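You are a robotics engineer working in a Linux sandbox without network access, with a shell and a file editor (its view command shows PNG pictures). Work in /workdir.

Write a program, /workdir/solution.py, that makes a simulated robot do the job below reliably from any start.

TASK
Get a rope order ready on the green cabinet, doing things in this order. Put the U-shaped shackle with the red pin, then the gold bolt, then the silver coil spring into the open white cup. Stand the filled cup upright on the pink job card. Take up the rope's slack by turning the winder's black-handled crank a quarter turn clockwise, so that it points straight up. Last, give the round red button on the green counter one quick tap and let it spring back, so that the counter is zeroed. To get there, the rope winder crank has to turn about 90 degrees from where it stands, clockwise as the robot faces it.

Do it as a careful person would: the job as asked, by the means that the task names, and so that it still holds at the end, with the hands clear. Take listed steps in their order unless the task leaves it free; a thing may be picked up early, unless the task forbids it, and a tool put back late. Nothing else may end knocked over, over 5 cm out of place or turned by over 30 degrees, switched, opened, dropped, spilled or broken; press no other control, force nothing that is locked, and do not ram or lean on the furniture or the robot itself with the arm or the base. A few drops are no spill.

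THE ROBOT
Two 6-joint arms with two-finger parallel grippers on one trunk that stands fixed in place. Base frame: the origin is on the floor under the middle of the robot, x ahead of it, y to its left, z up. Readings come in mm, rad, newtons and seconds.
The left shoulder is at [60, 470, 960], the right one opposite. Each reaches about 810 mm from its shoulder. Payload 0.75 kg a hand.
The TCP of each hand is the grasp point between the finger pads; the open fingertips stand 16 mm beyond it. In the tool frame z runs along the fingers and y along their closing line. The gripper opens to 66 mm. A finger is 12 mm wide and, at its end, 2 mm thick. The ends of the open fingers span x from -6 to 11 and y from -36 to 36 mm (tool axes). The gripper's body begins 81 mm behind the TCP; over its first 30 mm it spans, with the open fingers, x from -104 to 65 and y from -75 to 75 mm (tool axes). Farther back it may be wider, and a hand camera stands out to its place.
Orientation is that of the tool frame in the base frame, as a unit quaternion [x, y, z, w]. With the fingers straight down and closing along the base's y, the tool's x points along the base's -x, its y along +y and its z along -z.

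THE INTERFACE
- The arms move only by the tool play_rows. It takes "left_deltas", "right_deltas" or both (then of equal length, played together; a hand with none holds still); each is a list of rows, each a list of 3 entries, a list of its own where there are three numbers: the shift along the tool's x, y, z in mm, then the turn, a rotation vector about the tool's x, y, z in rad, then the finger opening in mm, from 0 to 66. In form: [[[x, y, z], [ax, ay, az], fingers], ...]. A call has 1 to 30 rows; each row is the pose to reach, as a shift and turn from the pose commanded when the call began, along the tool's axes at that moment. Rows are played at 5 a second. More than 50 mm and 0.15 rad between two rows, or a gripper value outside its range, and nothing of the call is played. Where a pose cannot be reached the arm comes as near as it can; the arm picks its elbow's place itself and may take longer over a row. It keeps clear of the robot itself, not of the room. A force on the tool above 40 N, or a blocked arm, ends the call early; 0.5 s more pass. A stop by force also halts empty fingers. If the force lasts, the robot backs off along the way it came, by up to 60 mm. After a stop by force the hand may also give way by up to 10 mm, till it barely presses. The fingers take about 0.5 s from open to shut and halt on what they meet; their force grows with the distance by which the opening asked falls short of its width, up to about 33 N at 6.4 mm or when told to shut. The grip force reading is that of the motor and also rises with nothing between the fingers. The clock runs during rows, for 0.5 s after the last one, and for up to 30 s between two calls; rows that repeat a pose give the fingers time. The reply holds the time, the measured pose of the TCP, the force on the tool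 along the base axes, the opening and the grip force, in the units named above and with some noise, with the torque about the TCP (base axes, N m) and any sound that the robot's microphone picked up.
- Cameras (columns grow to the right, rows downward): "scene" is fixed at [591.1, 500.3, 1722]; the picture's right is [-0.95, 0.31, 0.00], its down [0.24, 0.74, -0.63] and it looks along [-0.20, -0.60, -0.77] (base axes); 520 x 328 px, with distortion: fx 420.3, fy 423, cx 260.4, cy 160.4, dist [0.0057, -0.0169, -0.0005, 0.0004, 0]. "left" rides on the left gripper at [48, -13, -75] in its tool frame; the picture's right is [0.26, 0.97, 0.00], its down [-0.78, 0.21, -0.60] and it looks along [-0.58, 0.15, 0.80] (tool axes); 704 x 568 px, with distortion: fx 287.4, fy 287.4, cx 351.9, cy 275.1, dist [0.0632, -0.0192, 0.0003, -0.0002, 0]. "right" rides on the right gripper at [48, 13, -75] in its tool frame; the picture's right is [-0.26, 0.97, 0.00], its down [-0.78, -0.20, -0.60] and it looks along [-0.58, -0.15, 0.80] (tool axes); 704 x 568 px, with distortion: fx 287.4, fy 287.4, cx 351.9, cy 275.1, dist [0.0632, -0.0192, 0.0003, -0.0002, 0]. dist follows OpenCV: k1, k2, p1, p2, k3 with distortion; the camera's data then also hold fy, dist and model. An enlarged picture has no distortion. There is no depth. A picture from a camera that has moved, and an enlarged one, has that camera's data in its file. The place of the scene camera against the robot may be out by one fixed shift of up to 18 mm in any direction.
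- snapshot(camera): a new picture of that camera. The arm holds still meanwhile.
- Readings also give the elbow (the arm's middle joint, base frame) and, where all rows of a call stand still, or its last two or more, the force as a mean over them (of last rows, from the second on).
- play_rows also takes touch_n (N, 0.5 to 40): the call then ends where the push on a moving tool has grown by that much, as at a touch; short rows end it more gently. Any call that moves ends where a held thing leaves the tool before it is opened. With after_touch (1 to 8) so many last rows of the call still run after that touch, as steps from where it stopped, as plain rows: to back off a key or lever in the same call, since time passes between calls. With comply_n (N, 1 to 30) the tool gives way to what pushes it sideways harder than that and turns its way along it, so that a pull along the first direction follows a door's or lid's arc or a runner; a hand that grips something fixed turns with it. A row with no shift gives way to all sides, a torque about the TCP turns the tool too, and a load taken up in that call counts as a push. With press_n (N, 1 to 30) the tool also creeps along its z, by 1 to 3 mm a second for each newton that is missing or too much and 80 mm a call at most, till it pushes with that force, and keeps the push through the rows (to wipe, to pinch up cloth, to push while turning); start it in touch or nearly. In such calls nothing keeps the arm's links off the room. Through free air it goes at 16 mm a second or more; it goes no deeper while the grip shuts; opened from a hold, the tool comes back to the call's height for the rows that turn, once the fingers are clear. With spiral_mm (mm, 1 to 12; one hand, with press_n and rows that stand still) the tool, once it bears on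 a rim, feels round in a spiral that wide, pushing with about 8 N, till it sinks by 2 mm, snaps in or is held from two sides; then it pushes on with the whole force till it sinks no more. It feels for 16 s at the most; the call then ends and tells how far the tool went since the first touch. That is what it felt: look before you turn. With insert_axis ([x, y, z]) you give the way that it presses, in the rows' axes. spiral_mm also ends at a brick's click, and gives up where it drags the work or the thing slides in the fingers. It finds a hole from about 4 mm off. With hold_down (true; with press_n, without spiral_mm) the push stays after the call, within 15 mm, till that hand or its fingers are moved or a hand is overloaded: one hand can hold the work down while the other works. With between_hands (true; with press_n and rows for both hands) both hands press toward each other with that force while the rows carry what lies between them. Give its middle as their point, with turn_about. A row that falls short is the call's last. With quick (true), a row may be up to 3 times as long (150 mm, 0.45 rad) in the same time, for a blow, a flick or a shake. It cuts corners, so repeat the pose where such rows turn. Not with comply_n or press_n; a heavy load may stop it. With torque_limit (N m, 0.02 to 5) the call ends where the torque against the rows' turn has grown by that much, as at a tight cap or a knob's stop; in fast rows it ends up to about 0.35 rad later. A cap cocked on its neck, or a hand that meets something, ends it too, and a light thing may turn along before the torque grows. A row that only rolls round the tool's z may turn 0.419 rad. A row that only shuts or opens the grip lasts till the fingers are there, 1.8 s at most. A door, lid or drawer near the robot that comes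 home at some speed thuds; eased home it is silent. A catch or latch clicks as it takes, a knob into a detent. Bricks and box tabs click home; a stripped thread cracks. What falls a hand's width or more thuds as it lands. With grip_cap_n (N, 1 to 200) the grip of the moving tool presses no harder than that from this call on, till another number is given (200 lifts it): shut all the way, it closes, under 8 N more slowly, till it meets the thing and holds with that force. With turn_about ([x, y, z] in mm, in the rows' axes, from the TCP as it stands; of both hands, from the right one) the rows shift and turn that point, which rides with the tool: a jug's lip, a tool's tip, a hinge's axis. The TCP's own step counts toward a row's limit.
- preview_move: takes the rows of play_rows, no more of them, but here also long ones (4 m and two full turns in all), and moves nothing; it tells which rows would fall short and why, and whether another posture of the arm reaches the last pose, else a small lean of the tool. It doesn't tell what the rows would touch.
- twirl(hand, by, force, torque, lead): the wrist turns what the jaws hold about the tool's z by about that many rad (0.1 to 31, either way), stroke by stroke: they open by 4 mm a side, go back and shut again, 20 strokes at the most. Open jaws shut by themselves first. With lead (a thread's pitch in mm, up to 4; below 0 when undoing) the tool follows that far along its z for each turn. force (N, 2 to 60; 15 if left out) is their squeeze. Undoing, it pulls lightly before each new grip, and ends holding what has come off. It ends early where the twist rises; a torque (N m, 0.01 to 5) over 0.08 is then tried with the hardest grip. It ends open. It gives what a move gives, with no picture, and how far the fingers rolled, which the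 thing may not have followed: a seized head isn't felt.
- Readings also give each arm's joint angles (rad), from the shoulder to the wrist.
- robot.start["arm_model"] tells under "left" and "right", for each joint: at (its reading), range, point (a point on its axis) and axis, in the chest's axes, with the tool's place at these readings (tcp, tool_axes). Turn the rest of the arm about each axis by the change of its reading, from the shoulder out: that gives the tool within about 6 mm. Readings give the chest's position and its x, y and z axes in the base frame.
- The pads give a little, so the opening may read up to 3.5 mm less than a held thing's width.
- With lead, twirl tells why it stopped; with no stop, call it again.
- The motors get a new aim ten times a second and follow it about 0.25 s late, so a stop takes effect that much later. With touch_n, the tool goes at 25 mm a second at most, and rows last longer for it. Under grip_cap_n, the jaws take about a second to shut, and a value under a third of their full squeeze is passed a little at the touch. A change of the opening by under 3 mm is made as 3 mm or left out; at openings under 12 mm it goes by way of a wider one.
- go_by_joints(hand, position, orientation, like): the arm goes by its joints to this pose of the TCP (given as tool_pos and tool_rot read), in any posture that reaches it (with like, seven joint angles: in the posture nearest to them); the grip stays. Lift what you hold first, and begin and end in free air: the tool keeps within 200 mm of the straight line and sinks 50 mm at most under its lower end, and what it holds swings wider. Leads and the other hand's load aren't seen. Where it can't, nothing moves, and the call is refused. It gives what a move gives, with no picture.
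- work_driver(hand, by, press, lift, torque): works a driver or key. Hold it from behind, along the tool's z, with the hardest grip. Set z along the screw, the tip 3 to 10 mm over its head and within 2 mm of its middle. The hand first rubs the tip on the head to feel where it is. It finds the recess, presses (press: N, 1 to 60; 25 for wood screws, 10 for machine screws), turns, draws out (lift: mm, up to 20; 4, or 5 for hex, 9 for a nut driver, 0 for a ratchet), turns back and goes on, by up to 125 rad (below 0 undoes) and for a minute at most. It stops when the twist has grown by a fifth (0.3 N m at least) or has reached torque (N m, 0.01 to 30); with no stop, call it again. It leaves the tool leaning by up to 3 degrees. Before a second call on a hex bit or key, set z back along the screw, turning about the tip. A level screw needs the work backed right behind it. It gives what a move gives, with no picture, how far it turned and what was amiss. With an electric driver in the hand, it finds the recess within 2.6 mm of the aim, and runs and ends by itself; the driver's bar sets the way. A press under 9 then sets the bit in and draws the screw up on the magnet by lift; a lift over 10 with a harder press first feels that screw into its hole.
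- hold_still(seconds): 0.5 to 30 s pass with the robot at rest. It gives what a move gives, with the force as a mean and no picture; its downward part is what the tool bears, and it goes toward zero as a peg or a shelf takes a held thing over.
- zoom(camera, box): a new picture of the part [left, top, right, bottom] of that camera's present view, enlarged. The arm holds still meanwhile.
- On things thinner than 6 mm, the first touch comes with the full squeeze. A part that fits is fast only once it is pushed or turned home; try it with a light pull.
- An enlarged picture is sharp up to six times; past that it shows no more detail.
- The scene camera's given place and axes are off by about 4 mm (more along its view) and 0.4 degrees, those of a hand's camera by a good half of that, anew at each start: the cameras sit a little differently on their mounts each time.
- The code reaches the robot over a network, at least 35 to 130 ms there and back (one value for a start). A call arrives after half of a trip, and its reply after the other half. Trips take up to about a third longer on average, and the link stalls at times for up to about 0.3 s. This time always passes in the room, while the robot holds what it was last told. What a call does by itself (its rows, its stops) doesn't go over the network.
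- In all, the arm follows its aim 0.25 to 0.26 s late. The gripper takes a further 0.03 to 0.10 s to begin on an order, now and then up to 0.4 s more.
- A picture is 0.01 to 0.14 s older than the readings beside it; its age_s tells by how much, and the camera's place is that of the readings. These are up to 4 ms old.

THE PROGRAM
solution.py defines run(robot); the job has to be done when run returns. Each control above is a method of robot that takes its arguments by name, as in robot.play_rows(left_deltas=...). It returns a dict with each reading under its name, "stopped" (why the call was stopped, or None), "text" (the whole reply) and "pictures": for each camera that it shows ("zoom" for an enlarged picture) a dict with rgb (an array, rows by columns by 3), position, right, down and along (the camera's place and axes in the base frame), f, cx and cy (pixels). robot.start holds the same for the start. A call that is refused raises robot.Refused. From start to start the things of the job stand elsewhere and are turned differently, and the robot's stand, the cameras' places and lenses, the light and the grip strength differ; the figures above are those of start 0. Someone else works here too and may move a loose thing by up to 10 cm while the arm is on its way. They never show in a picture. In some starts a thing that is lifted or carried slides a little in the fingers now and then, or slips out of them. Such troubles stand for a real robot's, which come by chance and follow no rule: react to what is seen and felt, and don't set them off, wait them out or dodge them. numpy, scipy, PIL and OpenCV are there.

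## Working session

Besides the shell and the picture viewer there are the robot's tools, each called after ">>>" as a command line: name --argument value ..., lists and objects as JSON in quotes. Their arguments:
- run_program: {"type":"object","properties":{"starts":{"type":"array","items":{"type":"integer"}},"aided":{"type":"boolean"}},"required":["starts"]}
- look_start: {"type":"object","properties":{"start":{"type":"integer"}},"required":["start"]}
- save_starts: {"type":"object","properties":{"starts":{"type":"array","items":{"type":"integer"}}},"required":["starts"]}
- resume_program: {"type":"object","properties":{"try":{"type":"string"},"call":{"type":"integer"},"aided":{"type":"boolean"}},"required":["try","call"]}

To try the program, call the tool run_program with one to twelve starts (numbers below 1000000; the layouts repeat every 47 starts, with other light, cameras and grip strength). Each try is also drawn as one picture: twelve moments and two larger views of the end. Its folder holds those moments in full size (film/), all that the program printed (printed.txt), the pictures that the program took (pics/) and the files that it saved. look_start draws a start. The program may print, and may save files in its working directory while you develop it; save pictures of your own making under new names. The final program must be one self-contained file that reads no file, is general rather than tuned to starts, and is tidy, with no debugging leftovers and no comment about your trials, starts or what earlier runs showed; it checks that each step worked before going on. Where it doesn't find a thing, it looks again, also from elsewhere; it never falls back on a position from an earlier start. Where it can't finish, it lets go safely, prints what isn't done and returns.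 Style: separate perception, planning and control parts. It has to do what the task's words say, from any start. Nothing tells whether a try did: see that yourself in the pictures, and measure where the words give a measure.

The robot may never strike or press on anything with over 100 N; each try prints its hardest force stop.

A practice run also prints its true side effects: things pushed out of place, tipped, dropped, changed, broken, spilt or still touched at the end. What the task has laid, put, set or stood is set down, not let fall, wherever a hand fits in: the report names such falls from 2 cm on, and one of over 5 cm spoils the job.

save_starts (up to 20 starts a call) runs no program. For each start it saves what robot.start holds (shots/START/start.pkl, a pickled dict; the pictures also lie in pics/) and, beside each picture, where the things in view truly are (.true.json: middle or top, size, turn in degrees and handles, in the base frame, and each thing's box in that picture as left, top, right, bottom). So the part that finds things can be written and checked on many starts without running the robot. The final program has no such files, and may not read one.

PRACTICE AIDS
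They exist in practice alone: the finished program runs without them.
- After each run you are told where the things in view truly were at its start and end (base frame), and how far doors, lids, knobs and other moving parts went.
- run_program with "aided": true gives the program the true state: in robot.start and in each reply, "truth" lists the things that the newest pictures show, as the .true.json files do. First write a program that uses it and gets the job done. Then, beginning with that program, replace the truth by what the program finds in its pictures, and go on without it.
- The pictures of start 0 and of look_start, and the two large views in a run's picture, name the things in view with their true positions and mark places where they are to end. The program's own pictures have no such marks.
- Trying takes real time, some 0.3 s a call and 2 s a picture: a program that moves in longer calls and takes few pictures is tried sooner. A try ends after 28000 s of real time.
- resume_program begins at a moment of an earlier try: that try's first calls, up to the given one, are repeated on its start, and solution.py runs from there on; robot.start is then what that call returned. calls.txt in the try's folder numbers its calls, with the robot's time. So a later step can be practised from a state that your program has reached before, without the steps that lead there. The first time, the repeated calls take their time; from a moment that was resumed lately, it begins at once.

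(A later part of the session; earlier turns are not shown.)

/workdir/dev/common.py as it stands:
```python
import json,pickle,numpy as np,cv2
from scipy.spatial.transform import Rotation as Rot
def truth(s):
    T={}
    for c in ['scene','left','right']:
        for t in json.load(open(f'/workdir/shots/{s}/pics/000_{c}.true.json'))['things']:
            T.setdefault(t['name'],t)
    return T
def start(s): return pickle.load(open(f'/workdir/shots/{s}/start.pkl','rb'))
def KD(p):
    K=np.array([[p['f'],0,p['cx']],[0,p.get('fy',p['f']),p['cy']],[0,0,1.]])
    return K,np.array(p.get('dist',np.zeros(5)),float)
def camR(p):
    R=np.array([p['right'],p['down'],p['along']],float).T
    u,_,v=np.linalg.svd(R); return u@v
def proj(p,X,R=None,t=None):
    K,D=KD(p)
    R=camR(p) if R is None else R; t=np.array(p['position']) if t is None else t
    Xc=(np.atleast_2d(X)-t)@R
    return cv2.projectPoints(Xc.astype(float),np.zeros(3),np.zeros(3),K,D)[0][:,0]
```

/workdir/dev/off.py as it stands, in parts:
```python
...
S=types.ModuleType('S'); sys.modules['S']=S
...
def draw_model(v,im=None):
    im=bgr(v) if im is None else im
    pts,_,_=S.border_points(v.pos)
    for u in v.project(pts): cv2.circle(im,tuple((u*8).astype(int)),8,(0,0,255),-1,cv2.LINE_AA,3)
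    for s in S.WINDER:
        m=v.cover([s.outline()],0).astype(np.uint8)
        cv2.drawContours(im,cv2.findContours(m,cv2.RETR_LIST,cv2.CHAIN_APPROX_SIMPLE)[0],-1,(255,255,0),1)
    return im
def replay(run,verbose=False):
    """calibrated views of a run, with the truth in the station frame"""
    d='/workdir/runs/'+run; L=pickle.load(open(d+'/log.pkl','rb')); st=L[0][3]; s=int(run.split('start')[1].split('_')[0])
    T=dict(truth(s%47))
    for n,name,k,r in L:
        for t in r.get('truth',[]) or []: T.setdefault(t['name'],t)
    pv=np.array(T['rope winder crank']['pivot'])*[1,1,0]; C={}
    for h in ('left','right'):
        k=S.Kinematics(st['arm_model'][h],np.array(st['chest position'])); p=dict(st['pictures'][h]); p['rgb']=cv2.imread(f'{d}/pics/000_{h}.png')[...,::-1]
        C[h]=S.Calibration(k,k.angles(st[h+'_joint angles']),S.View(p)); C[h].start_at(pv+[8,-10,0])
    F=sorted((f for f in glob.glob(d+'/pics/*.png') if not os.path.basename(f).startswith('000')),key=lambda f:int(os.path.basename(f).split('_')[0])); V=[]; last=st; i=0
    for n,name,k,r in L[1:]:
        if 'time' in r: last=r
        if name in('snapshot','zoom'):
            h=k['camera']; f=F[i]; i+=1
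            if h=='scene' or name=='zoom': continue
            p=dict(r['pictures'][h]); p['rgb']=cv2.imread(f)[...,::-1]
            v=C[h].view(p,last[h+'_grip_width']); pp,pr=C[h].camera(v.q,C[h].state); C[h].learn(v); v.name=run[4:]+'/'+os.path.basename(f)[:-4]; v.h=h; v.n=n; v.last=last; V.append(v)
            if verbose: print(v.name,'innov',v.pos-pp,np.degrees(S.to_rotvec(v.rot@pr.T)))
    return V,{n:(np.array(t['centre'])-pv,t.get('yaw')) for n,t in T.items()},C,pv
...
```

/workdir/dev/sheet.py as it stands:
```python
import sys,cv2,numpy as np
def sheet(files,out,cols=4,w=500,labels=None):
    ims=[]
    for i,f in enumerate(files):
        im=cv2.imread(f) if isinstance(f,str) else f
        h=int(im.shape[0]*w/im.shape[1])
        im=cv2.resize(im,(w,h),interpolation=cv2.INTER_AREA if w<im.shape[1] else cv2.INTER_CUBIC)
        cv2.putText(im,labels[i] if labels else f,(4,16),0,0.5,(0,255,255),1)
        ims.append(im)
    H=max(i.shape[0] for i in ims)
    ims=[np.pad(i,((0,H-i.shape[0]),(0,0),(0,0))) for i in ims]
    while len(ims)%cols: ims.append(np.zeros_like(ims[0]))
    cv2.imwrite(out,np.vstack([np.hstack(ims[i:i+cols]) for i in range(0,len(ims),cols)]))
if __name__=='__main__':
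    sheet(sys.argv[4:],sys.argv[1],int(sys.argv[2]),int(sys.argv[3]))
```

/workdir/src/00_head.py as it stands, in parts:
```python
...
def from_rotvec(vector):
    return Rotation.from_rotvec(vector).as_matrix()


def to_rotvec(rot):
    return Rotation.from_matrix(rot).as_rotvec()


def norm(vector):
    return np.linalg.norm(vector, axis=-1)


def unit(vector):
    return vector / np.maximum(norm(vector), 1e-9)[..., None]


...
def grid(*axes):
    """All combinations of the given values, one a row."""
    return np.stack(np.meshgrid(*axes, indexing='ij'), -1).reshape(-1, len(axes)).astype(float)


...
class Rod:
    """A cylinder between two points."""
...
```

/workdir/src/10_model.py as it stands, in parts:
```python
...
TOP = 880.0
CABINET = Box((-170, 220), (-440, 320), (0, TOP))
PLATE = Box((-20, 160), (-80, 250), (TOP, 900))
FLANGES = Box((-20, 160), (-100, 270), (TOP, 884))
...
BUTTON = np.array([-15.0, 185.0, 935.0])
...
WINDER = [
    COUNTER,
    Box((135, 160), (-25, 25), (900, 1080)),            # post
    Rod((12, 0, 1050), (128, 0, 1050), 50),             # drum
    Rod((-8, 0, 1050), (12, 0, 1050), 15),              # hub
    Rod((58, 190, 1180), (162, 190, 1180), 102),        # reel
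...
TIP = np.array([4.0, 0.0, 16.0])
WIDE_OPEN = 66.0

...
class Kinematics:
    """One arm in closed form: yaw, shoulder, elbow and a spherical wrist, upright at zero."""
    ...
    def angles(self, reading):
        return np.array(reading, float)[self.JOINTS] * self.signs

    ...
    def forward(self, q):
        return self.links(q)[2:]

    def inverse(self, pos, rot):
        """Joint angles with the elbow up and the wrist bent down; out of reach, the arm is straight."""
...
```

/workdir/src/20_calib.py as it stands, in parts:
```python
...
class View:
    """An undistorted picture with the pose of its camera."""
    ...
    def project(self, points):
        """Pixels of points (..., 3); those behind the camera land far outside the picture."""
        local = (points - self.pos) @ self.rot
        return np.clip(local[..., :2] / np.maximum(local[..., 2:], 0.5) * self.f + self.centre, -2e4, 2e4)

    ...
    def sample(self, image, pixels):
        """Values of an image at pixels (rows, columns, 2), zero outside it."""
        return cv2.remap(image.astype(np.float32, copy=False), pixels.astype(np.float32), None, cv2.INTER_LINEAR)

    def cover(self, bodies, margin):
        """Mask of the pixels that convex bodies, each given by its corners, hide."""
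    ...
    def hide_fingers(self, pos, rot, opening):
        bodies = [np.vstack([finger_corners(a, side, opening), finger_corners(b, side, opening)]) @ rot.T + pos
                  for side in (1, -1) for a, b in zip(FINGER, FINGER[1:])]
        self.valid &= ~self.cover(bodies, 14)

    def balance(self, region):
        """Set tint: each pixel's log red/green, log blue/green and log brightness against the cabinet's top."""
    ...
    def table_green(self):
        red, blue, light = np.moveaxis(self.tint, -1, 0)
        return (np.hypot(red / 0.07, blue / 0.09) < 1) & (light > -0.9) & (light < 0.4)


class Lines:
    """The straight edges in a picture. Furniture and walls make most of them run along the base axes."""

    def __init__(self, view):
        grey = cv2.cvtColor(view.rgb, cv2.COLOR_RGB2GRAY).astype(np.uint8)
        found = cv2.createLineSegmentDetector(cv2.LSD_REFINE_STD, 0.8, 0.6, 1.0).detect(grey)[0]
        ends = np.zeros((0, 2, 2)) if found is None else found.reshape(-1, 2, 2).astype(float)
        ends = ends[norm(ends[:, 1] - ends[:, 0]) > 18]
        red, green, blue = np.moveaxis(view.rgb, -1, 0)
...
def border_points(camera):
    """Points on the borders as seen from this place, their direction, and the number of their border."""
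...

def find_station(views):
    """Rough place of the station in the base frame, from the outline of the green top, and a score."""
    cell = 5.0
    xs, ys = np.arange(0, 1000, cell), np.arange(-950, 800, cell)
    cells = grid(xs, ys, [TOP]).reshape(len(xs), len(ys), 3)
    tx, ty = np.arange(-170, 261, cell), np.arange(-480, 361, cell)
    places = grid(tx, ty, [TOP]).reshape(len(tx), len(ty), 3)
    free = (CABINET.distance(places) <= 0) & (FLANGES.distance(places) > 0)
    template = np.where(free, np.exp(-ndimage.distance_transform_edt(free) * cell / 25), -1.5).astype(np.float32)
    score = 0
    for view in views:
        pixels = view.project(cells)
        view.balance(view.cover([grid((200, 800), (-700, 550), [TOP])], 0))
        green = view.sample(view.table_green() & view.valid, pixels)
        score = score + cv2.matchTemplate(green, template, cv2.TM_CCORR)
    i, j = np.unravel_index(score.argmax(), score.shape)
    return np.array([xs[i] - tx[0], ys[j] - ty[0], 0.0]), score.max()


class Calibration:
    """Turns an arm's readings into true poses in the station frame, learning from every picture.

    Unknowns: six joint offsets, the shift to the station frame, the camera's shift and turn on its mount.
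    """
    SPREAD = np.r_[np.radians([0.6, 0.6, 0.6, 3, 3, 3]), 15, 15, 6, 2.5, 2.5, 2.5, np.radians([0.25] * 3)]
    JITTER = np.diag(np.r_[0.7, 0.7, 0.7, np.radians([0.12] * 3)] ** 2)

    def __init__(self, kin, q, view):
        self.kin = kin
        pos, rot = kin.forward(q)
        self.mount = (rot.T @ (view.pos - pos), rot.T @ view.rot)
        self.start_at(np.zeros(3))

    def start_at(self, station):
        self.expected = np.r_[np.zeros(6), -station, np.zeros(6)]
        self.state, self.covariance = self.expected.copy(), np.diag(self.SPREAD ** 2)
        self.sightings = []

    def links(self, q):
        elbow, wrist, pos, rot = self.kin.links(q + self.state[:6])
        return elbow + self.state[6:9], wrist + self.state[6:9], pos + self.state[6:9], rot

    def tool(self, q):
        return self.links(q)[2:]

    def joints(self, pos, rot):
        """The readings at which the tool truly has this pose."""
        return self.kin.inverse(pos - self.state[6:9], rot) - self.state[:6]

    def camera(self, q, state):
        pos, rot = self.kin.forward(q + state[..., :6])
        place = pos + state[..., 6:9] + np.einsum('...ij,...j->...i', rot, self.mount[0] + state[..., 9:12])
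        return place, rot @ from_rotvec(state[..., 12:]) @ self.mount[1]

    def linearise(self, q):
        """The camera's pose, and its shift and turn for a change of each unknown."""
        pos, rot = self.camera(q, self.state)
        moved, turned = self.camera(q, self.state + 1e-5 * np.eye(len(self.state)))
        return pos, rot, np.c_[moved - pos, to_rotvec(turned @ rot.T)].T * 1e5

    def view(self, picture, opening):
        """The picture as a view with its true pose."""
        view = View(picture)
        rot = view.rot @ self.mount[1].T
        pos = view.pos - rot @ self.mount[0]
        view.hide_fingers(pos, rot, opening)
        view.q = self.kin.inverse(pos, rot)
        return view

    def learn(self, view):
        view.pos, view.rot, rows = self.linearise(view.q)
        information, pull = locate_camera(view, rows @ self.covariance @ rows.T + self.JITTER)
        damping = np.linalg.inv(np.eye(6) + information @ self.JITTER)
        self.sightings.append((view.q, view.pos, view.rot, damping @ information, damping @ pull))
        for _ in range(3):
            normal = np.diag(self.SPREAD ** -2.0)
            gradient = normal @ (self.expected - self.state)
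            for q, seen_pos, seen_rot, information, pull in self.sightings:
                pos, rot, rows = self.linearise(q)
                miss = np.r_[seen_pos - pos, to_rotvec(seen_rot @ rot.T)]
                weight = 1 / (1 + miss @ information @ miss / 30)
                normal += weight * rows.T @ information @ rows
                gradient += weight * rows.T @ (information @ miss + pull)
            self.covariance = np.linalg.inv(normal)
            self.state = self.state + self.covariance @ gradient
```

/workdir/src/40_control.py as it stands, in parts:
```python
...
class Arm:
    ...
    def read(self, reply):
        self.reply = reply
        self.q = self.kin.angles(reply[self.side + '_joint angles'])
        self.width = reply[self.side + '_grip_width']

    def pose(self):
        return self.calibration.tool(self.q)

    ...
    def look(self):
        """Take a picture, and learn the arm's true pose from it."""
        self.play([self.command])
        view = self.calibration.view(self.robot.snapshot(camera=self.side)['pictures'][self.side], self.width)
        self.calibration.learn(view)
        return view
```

View /workdir/view/a.png

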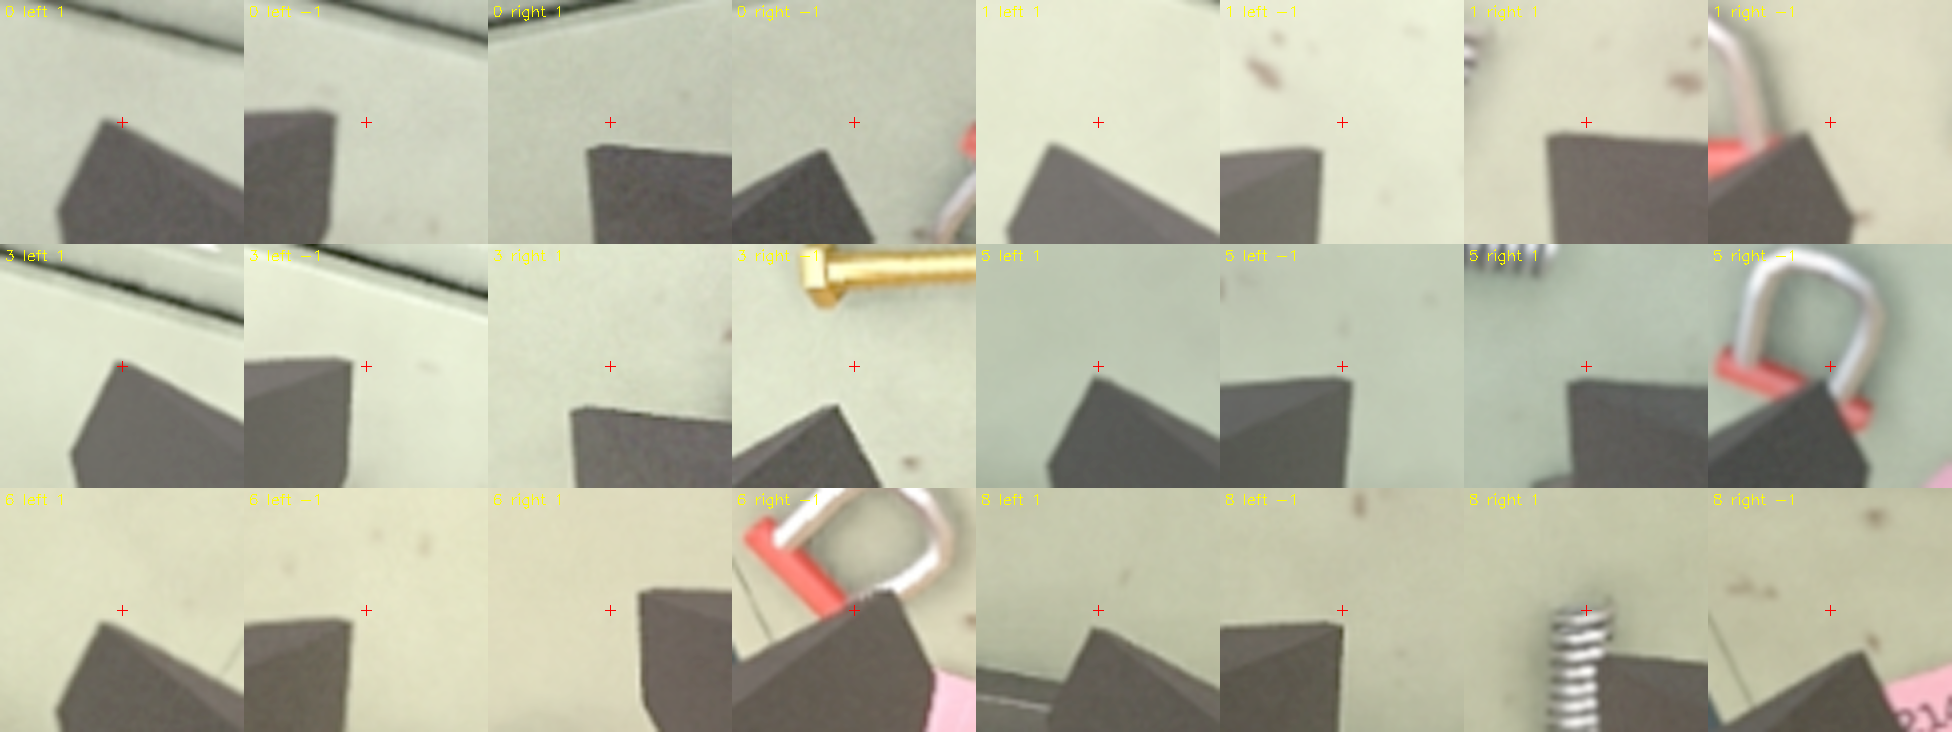

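```bash
cd /workdir; python3 - <<'E'
s=open('src/20_calib.py').read()
a=s.index('class Lines:')
head=s[:a]
b=s.index('def find_station'); c=s.index('class Calibration')
station=s[b:c]
new='''def squared_up(view, covariance):
    """The camera's true axes, and their covariance, from lines: furniture and walls run along the base axes."""
    grey = cv2.cvtColor(view.rgb, cv2.COLOR_RGB2GRAY).astype(np.uint8)
    found = cv2.createLineSegmentDetector(cv2.LSD_REFINE_STD, 0.8, 0.6, 1.0).detect(grey)[0]
    ends = np.zeros((0, 2, 2)) if found is None else found.reshape(-1, 2, 2).astype(float)
    ends = ends[norm(ends[:, 1] - ends[:, 0]) > 18]
    if not len(ends):
        return view.rot, np.eye(3)
    red, green, blue = np.moveaxis(view.rgb, -1, 0)
    card = ndimage.binary_dilation((red > 1.2 * green) & (blue > green) & (red > 110), iterations=5)
    along = ends[:, :1] + np.linspace(0, 1, 9)[:, None] * (ends[:, 1:] - ends[:, :1])
    ends = ends[view.sample(view.valid & ~card, along).mean(1) > 0.7]
    rays, length = view.rays(ends), norm(ends[:, 1] - ends[:, 0])
    normals, sigma = unit(np.cross(rays[:, 0], rays[:, 1])), np.hypot(0.5 / length, 0.002)
    levers = np.sqrt(np.maximum(1 - unit(rays.sum(1)) ** 2, 0.03))

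    whitened = grid(*[np.linspace(-3, 3, 19)] * 3)
    turns, blur = whitened @ np.linalg.cholesky(covariance).T, np.sqrt(np.trace(covariance) / 3) / 5
    score = -2 * (whitened ** 2).sum(1)
    for normal, lever, width, votes in zip(normals, levers, np.hypot(sigma, blur), np.sqrt(length)):
        score += votes * np.exp(-0.5 * (np.abs((normal + np.cross(turns, normal)) / lever).min(1) / width) ** 2)

    turn, each = from_rotvec(turns[score.argmax()]), np.arange(len(normals))
    for slack in (1, 0.6, 0.3, 0.15, 0, 0, 0):
        turned = normals @ turn.T
        axis = np.abs(turned / levers).argmin(1)
        angle, rows = (turned / levers)[each, axis], np.cross(turned, np.eye(3)[axis]) / levers[each, axis, None]
        width = np.hypot(sigma, slack * blur)
        weight = 1 / width ** 2 / (1 + (angle / (2 * width)) ** 2) ** 2
        information = rows.T @ (weight[:, None] * rows) + np.eye(3) * 10
        turn = from_rotvec(-np.linalg.solve(information + np.linalg.inv(covariance), rows.T @ (weight * angle))) @ turn
    return turn @ view.rot, np.linalg.inv(information)


# Borders of the cabinet's green top: axis across, place, side where the green is, extent, what stands there.
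BORDERS = [
    (1, CABINET.low[1], 1, (-165, 215), None),
    (1, CABINET.high[1], -1, (-165, 215), None),
    (0, CABINET.high[0], -1, (-435, 315), None),
    (0, PLATE.low[0], -1, (-98, 268), PLATE),
    (1, FLANGES.low[1], -1, (-17, 157), FLANGES),
    (1, FLANGES.high[1], 1, (-17, 157), FLANGES),
]


def strongest_steps(view, pixels, across, inside, usable, reach):
    """For each pixel, how far along `across` the nearest sharp step into the mask `inside` lies (nan: none)."""
    offsets = np.arange(-60, 61)
    strips = pixels[:, None] + offsets[:, None] * across[:, None]
    ahead, behind = [ndimage.correlate1d(view.sample(inside, strips), k / k.sum(), mode='nearest')
                     for k in (1.0 * (np.arange(-8, 9) > 3), 1.0 * (np.arange(-6, 7) < 0))]
    step = norm(ndimage.gaussian_filter1d(view.sample(view.rgb, strips), 1.0, axis=1, order=1))
    good = ((step == ndimage.maximum_filter1d(step, 7)) & (step > 3) & (ahead > 0.75) & (behind < 0.25)
            & (ndimage.minimum_filter1d(view.sample(usable, strips), 15) > 0.99) & (np.abs(offsets) < reach[:, None]))
    best = np.where(good, np.abs(offsets), 99).argmin(1).clip(1, len(offsets) - 2)
    each = np.arange(len(pixels))
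    before, top, after = (step[each, best + k] for k in (-1, 0, 1))
    place = offsets[best] + 0.5 * (before - after) / np.minimum(before - 2 * top + after, -1e-6)
    return np.where(good[each, best], place, np.nan)


def border_marks(view, doubt):
    """Marks on the borders of the top, sought within `doubt` mm of where they should show.

    A mark is a point and a direction of a known line, and a pixel at which that line is seen.
    """
    green = view.table_green().astype(np.float32)
    usable = (view.valid & ~view.cover([s.outline() for s in WINDER], 6)).astype(np.float32)
    marks = []
    for axis, place, side, extent, solid in BORDERS:
        from_green = (view.pos[axis] - place) * side > 0
        points = np.zeros((int(np.ptp(extent) / 3), 3))
        points[:, axis], points[:, 1 - axis] = place, np.linspace(*extent, len(points))
        points[:, 2] = TOP if from_green or not solid else solid.high[2]
        way = np.cross(np.eye(3)[axis] * side, Z)
        points = points[(view.sample(usable, view.project(points)[None])[0] > 0.99) & (norm(points - view.pos) < 560)]
        if len(points) < 12 or not (from_green or solid):
            continue
        pixels = view.project(points)
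        along = unit(view.project(points + way) - pixels)
        across = np.c_[along[:, 1], -along[:, 0]]
        scale = view.f / ((points - view.pos) @ view.rot[:, 2])
        found = strongest_steps(view, pixels, across, green, usable, 3 + doubt * scale) / scale
        agree = np.abs(found[:, None] - found) < 1.2
        run = (pixels - pixels[0]) @ along[0]
        chosen = agree[agree.sum(1).argmax()]
        for _ in range(3):
            if chosen.sum() >= 12:
                line = np.polyval(np.polyfit(run[chosen], (found * scale)[chosen], 1), run)
                chosen = np.abs(found * scale - line) < 1.0
        if chosen.sum() >= max(12, 0.5 * np.isfinite(found).sum()):
            ends = np.flatnonzero(chosen)[[chosen.sum() // 6, -1 - chosen.sum() // 6]]
            marks += [(points[i], way, pixels[i] + line[i] * across[i]) for i in ends]
    return marks


def button_marks(view, doubt):
    """Marks through the red button, if it shows whole."""
    body = Rod(BUTTON, BUTTON + 12 * X, 8)
    if (body.middle - view.pos) @ view.rot[:, 2] < 50 or view.pos[0] > BUTTON[0] - 30:
        return []
    expected = cv2.moments(cv2.convexHull(view.project(body.outline()).astype(np.float32)))
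    centre = np.array([expected['m10'], expected['m01']]) / expected['m00']
    _, labels, stats, centres = cv2.connectedComponentsWithStats((view.tint[..., 0] > 0.55).astype(np.uint8))
    edge = np.unique(labels[ndimage.binary_dilation(~view.valid, iterations=2)])
    for label in np.argsort(norm(centres - centre)):
        near = norm(centres[label] - centre) < (doubt + 3) * view.f / norm(body.middle - view.pos)
        if near and label not in edge and 0.75 < stats[label, cv2.CC_STAT_AREA] / expected['m00'] < 1.3:
            pixel = view.project(body.middle) + centres[label] - centre
            return [(body.middle, Y, pixel), (body.middle, Z, pixel)]
    return []


def fingertip_marks(view, pos, rot, opening):
    """Marks through the corners of the fingertips, in the tool frame; the tool is at pos, rot for the view."""
    marks, dark = [], np.log(view.rgb.max(2) + 20)
    for side in (1, -1):
        outline = np.array([TIP_CORNER, TIP_CORNER - 12 * X, TIP_CORNER + [7, 15, -36]]) + opening / 2 * Y
        outline[:, 1] *= side
        corner, *edges = view.project(outline @ rot.T + pos)
        first, second = unit(np.array(edges) - corner)
        share = grid(*[np.arange(-12, 13)] * 2)[:, ::-1] @ np.linalg.inv([first, second])
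        wedge = 1 / (1 + np.exp(2 * share.min(1).reshape(25, 25).astype(np.float32)))
        left, top = corner.astype(int) - 34
        match = cv2.matchTemplate(dark[top:top + 69, left:left + 69], wedge, cv2.TM_CCOEFF_NORMED)
        match = cv2.resize(match, None, fx=5, fy=5, interpolation=cv2.INTER_CUBIC)
        _, best, _, place = cv2.minMaxLoc(match)
        if best > 0.93:
            pixel = (np.array(place) - 2) / 5 + [left + 12, top + 12]
            marks += [(outline[0], X, pixel), (outline[0], Y, pixel)]
    return marks


'''
calib='''class Calibration:
    """Turns an arm's readings into true poses in the station frame, learning from every picture.

    Unknowns: six joint offsets, the shift to the station frame, the camera's shift and turn on its mount.
    """
    SPREAD = np.r_[np.radians([0.8, 0.4, 0.4, 3, 3, 3]), 15, 15, 4, 2.5, 2.5, 2.5, np.radians([0.25] * 3)]

    def __init__(self, kin, q, view):
        self.kin = kin
        pos, rot = kin.forward(q)
        self.mount = (rot.T @ (view.pos - pos), rot.T @ view.rot)
        self.start_at(np.zeros(3))

    def start_at(self, station):
        self.expected = np.r_[np.zeros(6), -station, np.zeros(6)]
        self.state, self.covariance = self.expected.copy(), np.diag(self.SPREAD ** 2)
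        self.postures, self.axes, self.marks = [], [], []

    def links(self, q):
        elbow, wrist, pos, rot = self.kin.links(q + self.state[:6])
        return elbow + self.state[6:9], wrist + self.state[6:9], pos + self.state[6:9], rot

    def tool(self, q):
        return self.links(q)[2:]

    def joints(self, pos, rot):
        """The readings at which the tool truly has this pose."""
        return self.kin.inverse(pos - self.state[6:9], rot) - self.state[:6]

    def camera(self, q, states):
        """Camera poses (states, postures, ...). The tool frame stands in as one more, last posture."""
        pos, rot = self.kin.forward(q + states[:, None, :6])
        pos = np.concatenate([pos + states[:, None, 6:9], np.zeros_like(pos[:, :1])], 1)
        rot = np.concatenate([rot, np.broadcast_to(np.eye(3), rot[:, :1].shape)], 1)
        return (pos + np.einsum('spij,sj->spi', rot, self.mount[0] + states[:, 9:12]),
                rot @ (from_rotvec(states[:, 12:]) @ self.mount[1])[:, None])

    def nudged(self):
        """The state, and then the state with each unknown changed a little."""
        return self.state + np.vstack([np.zeros_like(self.SPREAD), np.diag(self.SPREAD) * 1e-4])

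    def place(self, view):
        """Give a view its camera's pose; returns the covariance of the camera's shift and turn."""
        pos, rot = (a[:, 0] for a in self.camera(view.q[None], self.nudged()))
        view.pos, view.rot = pos[0], rot[0]
        rows = np.c_[pos[1:] - pos[0], to_rotvec(rot[1:] @ rot[0].T)].T / self.SPREAD * 1e4
        return rows @ self.covariance @ rows.T

    def view(self, picture, opening):
        """Learn from a picture of this arm's camera, and return it as a view in the station frame."""
        view = View(picture)
        rot = view.rot @ self.mount[1].T
        pos = view.pos - rot @ self.mount[0]
        view.q = self.kin.inverse(pos, rot)
        view.hide_fingers(pos, rot, opening)
        if opening > 60:
            self.add_marks(view, -1, fingertip_marks(view, pos, rot, opening))
        covariance = self.place(view)[3:, 3:] + np.eye(3) * np.radians(0.5) ** 2
        axes, covariance = squared_up(view, covariance)
        self.postures.append(view.q)
        self.axes.append((axes, np.linalg.cholesky(np.linalg.inv(covariance + np.eye(3) * np.radians(0.12) ** 2)).T))
        self.solve()
        doubt = 6 + 3 * np.sqrt(np.linalg.eigvalsh(self.place(view)[:3, :3])[-1])
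        view.balance(view.cover([CABINET.outline()[1::2]], 0))
        view.marks = border_marks(view, doubt) + button_marks(view, doubt)
        self.add_marks(view, len(self.postures) - 1, view.marks)
        self.solve()
        view.doubt = np.sqrt(np.linalg.eigvalsh(self.place(view)[:3, :3])[-1])
        return view

    def add_marks(self, view, posture, marks):
        for point, way, pixel in marks:
            sigma = 1.5 / view.f if posture < 0 else np.hypot(0.6 / view.f, 0.8 / norm(point - view.pos))
            self.marks.append((posture, point, way, view.rays(pixel) @ view.rot, sigma))

    def misfits(self, states):
        """How far all that was seen is from what these states predict, in standard deviations."""
        pos, rot = self.camera(np.array(self.postures), states)
        axes, whiten = map(np.array, zip(*self.axes))
        turns = to_rotvec((axes @ np.swapaxes(rot[:, :-1], -1, -2)).reshape(-1, 3, 3)).reshape(len(states), -1, 3)
        misfits = np.einsum('pij,spj->spi', whiten, turns).reshape(len(states), -1)
        if not self.marks:
            return misfits
        posture, point, way, ray, sigma = map(np.array, zip(*self.marks))
        normal = unit(np.cross(point - pos[:, posture], way))
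        return np.c_[misfits, np.einsum('smi,smij,mj->sm', normal, rot[:, posture], ray) / sigma]

    def solve(self):
        for tolerance in (30, 15, 8, 5, 3, 2.5, 2.5):
            misfits = self.misfits(self.nudged())
            rows, weight = (misfits[1:] - misfits[0]).T * 1e4, 1 / (1 + (misfits[0] / tolerance) ** 2) ** 2
            covariance = np.linalg.inv(rows.T @ (weight[:, None] * rows) + np.eye(len(self.state)))
            pull = rows.T @ (weight * misfits[0]) + (self.state - self.expected) / self.SPREAD
            self.state = self.state - self.SPREAD * (covariance @ pull)
        self.covariance = covariance * np.outer(self.SPREAD, self.SPREAD)


'''
open('src/20_calib.py','w').write(head+new+station+calib)
s=open('src/10_model.py').read()
s=s.replace("WIDE_OPEN = 66.0","TIP_CORNER = np.array([10.0, 0.0, 16.0])\nWIDE_OPEN = 66.0")
open('src/10_model.py','w').write(s)
s=open('src/40_control.py').read()
s=s.replace("""        view = self.calibration.view(self.robot.snapshot(camera=self.side)['pictures'][self.side], self.width)
        self.calibration.learn(view)
        return view
""","""        return self.calibration.view(self.robot.snapshot(camera=self.side)['pictures'][self.side], self.width)
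""")
open('src/40_control.py','w').write(s)
s=open('dev/off.py').read()
s=s.replace("""    pts,_,_=S.border_points(v.pos)
""","""    pts=np.vstack([np.linspace(*[np.r_[(pl,e) if ax==0 else (e,pl),880] for e in ex],90) for ax,pl,sd,ex,so in S.BORDERS])
    for m in v.marks: cv2.circle(im,tuple(m[2].astype(int)),7,(255,0,255),2)
""")
s=s.replace("v=C[h].view(p,last[h+'_grip_width']); pp,pr=C[h].camera(v.q,C[h].state); C[h].learn(v);","old=C[h].state.copy(); v=C[h].view(p,last[h+'_grip_width']); pp,pr=(a[0,0] for a in C[h].camera(v.q[None],old[None]));")
s=s.replace("np.degrees(S.to_rotvec(v.rot@pr.T)))","np.degrees(S.to_rotvec(v.rot@pr.T)),len(v.marks),'%.1f'%v.doubt)")
open('dev/off.py','w').write(s)
E
cd dev; cat > t11.py <<'E'
from off import *
D={}
for s in range(60):
    d=start(s)
    for h in ('left','right'):
        v=S.View(d['pictures'][h]); k=S.Kinematics(d['arm_model'][h],np.array(d['chest position'])); p,R=k.forward(k.angles(d[h+'_joint angles']))
        D.setdefault((h,'m'),[]).append(R.T@(v.pos-p))
        for pt,w,px in S.fingertip_marks(v,p,R,d[h+'_grip_width'])[::2]:
            D.setdefault((h,np.sign(pt[1])),[]).append(np.r_[px-v.project(R@pt+p),v.rays(px)@R])
for k,a in D.items(): a=np.array(a); print(k,len(a),a.mean(0)[:3],a.std(0)[:3])
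A=[];b=[]
for h in ('left','right'):
    for sd in (1,-1):
        r=S.unit(np.array(D[h,sd])[:,2:].mean(0)); c=np.mean(D[h,'m'],0)*[1,sd,1]; r=r*[1,sd,1]; P=np.eye(3)-np.outer(r,r); A.append(P); b.append(P@c)
x=np.linalg.lstsq(np.vstack(A),np.hstack(b),rcond=None); print(x[:2])
E
python3 t11.py
```

```text
('left', 'm') 60 [ 47.76 -12.73 -75.65] [0.68 0.72 0.28]
('left', np.float64(1.0)) 44 [-2.97  3.12 -0.36] [4.87 4.09 0.01]
('left', np.float64(-1.0)) 47 [-2.24  3.09 -0.38] [5.13 5.06 0.01]
('right', 'm') 60 [ 47.74  12.72 -75.15] [0.47 0.56 0.31]
('right', np.float64(1.0)) 49 [ 1.82  3.7  -0.39] [5.39 6.02 0.02]
('right', np.float64(-1.0)) 40 [ 2.34  5.32 -0.36] [4.85 4.75 0.01]
(array([ 7.39, 34.06, 18.52]), array([0.5]))
```

```bash
cd /workdir; ls; ls src dev; wc -l src/*; cat src/00_head.py src/10_model.py
```

```text
__pycache__
dev
pics
runs
shots
solution.py
src
start0
view
dev:
ba.py
ba_0.pkl
ba_3.pkl
ba_3.txt
ba_6.pkl
ba_6.txt
base.py
build.sh
common.py
fing.py
fitm.py
hook.py
hough.py
kin.py
lag.py
lag2.py
manh.py
off.py
ortho.py
reach.py
shape.py
sheet.py
st_err.py
summ.py
t1.py
t10.py
t11.py
t2.py
t3.py
t4.py
t5.py
t6.py
t7.py
t8.py
t9.py
x_collect.py
x_dyn.py
x_shape.py
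x_survey.py

src:
00_head.py
10_model.py
20_calib.py
30_plan.py
40_control.py
   97 src/00_head.py
   88 src/10_model.py
  319 src/20_calib.py
  142 src/30_plan.py
  105 src/40_control.py
  751 total
"""Get a rope order ready: fill the cup, stand it on the job card, turn the crank, zero the counter.

Lengths are in mm, angles in rad. Everything is worked out in the station frame: the base frame's
axes, with the origin on the floor under the crank's pivot. Where that lies is found in the pictures.
"""
import itertools
from dataclasses import dataclass

import cv2
import numpy as np
from scipy import ndimage, optimize
from scipy.spatial.transform import Rotation

# ======================================================================================
# Geometry
# ======================================================================================
X, Y, Z = np.eye(3)


def about(axis, angle):
    """Rotation matrices about coordinate axis 0, 1 or 2, for one angle or an array of them."""
    angle = np.asarray(angle, float)
    i, j = (axis + 1) % 3, (axis + 2) % 3
    rot = np.zeros(angle.shape + (3, 3))
    rot[..., axis, axis] = 1
    rot[..., i, i] = rot[..., j, j] = np.cos(angle)
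    rot[..., j, i] = np.sin(angle)
    rot[..., i, j] = -np.sin(angle)
    return rot


def from_rotvec(vector):
    return Rotation.from_rotvec(vector).as_matrix()


def to_rotvec(rot):
    return Rotation.from_matrix(rot).as_rotvec()


def norm(vector):
    return np.linalg.norm(vector, axis=-1)


def unit(vector):
    return vector / np.maximum(norm(vector), 1e-9)[..., None]


def heading(angle):
    """Level unit vectors at these angles from x."""
    return np.stack([np.cos(angle), np.sin(angle), np.zeros_like(angle)], -1)


def at_height(point, z):
    return np.array([point[0], point[1], z], float)


def grid(*axes):
    """All combinations of the given values, one a row."""
    return np.stack(np.meshgrid(*axes, indexing='ij'), -1).reshape(-1, len(axes)).astype(float)


class Box:
    """A box along the station's axes."""

    def __init__(self, x, y, z):
        self.low, self.high = np.array([x, y, z], float).T

    def distance(self, points):
        out = np.maximum(self.low - points, points - self.high)
        return norm(np.maximum(out, 0)) + np.minimum(out.max(-1), 0)

    def outline(self):
        return grid(*zip(self.low, self.high))


class Rod:
    """A cylinder between two points."""

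    def __init__(self, start, end, radius):
        start, end = np.array(start, float), np.array(end, float)
        self.middle, self.axis = (start + end) / 2, unit(end - start)
        self.half, self.radius = norm(end - start) / 2, radius

    def distance(self, points):
        offset = points - self.middle
        along = offset @ self.axis
        across = np.sqrt(np.maximum((offset ** 2).sum(-1) - along ** 2, 0)) - self.radius
        along = np.abs(along) - self.half
        return np.hypot(np.maximum(across, 0), np.maximum(along, 0)) + np.minimum(np.maximum(across, along), 0)

    def outline(self):
        u = unit(np.cross(self.axis, Z if abs(self.axis[2]) < 0.9 else X))
        angle = np.linspace(0, 2 * np.pi, 20, endpoint=False)[:, None]
        ring = self.middle + self.radius * (np.cos(angle) * u + np.sin(angle) * np.cross(self.axis, u))
        return np.vstack([ring - self.half * self.axis, ring + self.half * self.axis])


# ======================================================================================
# Shapes of the station and of the robot
# ======================================================================================
TOP = 880.0
CABINET = Box((-170, 220), (-440, 320), (0, TOP))
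PLATE = Box((-20, 160), (-80, 250), (TOP, 900))
FLANGES = Box((-20, 160), (-100, 270), (TOP, 884))
COUNTER = Box((0, 100), (120, 250), (900, 1010))
BUTTON = np.array([-15.0, 185.0, 935.0])
PIVOT = np.array([0.0, 0.0, 1050.0])
CRANK_RADIUS = 70.0
WINDER = [
    COUNTER,
    Box((135, 160), (-25, 25), (900, 1080)),            # post
    Rod((12, 0, 1050), (128, 0, 1050), 50),             # drum
    Rod((-8, 0, 1050), (12, 0, 1050), 15),              # hub
    Rod((58, 190, 1180), (162, 190, 1180), 102),        # reel
    Rod((60, 0, 1003), (60, 130, 1003), 8),             # rope
]
SURROUNDINGS = [
    Box((230, 600), (-2000, 2000), (0, 2500)),          # wall
    Box((-220, 230), (-1500, -480), (0, 905)),          # cabinet on the right
    Box((-120, 230), (-1500, -555), (0, 965)),          # bins on it
    Box((55, 230), (-1500, -510), (1185, 1700)),        # organiser on the wall
    Box((-195, -145), (515, 565), (0, 2000)),           # shelf on the left: post, lower and upper boards
    Box((-195, 230), (530, 1500), (0, 1005)),
    Box((-195, 230), (530, 1500), (1365, 2000)),
]

# Cross-sections of a finger along the tool's z: z, x from, x to, inner and outer y beyond the opening.
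FINGER = np.array([[16, -2, 10, 0, 2], [-20, -15, 17, 3, 17], [-40, -21, 20, 5, 24],
                   [-48, -23, 28, 6, 25], [-58, -24, 28, 6, 25], [-78, -20, 20, 6, 25]], float)
TIP = np.array([4.0, 0.0, 16.0])
TIP_CORNER = np.array([10.0, 0.0, 16.0])
WIDE_OPEN = 66.0


def finger_corners(section, side, opening):
    z, *xs, inner, outer = section
    return grid(xs, side * (opening / 2 + np.array([inner, outer])), [z])


class Kinematics:
    """One arm in closed form: yaw, shoulder, elbow and a spherical wrist, upright at zero."""
    JOINTS = [0, 1, 3, 4, 5, 6]

    def __init__(self, model, chest):
        points = np.array(model['point'], float) + chest
        self.shoulder, elbow, wrist = points[[1, 3, 5]]
        self.upper, self.fore = norm(elbow - self.shoulder), norm(wrist - elbow)
        self.hand = norm(np.array(model['tcp']) + chest - wrist)
        side = np.sign(model['axis'][0][2])
        self.signs = np.array([side, 1, 1, side, 1, side])
        self.low, self.high = np.array(model['range'], float)[self.JOINTS].T
        angles = self.angles(model['at'])
        reach = elbow - self.shoulder
        self.bend = np.arctan2(reach @ heading(angles[0]), reach[2]) - angles[1]

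    def angles(self, reading):
        return np.array(reading, float)[self.JOINTS] * self.signs

    def links(self, q):
        """Elbow, wrist, TCP and the tool's axes for joint angles (..., 6)."""
        yaw = about(2, q[..., 0])
        elbow = self.shoulder + self.upper * (yaw @ about(1, q[..., 1] + self.bend))[..., 2]
        forearm = yaw @ about(1, q[..., 1] + q[..., 2])
        wrist = elbow + self.fore * forearm[..., 2]
        rot = forearm @ about(2, q[..., 3]) @ about(1, q[..., 4]) @ about(2, q[..., 5])
        return elbow, wrist, wrist + self.hand * rot[..., 2], rot

    def forward(self, q):
        return self.links(q)[2:]

    def inverse(self, pos, rot):
        """Joint angles with the elbow up and the wrist bent down; out of reach, the arm is straight."""
        wrist = pos - self.hand * rot[..., 2] - self.shoulder
        out, span = np.hypot(wrist[..., 0], wrist[..., 1]), norm(wrist)
        cosine = (span ** 2 - self.upper ** 2 - self.fore ** 2) / (2 * self.upper * self.fore)
        fold = np.arccos(np.clip(cosine, -1, 1))
        lean = np.arctan2(out, wrist[..., 2]) - np.arctan2(self.fore * np.sin(fold),
                                                          self.upper + self.fore * np.cos(fold))
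        yaw = np.arctan2(wrist[..., 1], wrist[..., 0])
        rest = np.swapaxes(about(2, yaw) @ about(1, lean + fold), -1, -2) @ rot
        return np.stack(np.broadcast_arrays(
            yaw, lean - self.bend, fold + self.bend, np.arctan2(rest[..., 1, 2], rest[..., 0, 2]),
            np.arccos(np.clip(rest[..., 2, 2], -1, 1)), np.arctan2(rest[..., 2, 1], -rest[..., 2, 0])), -1)
```

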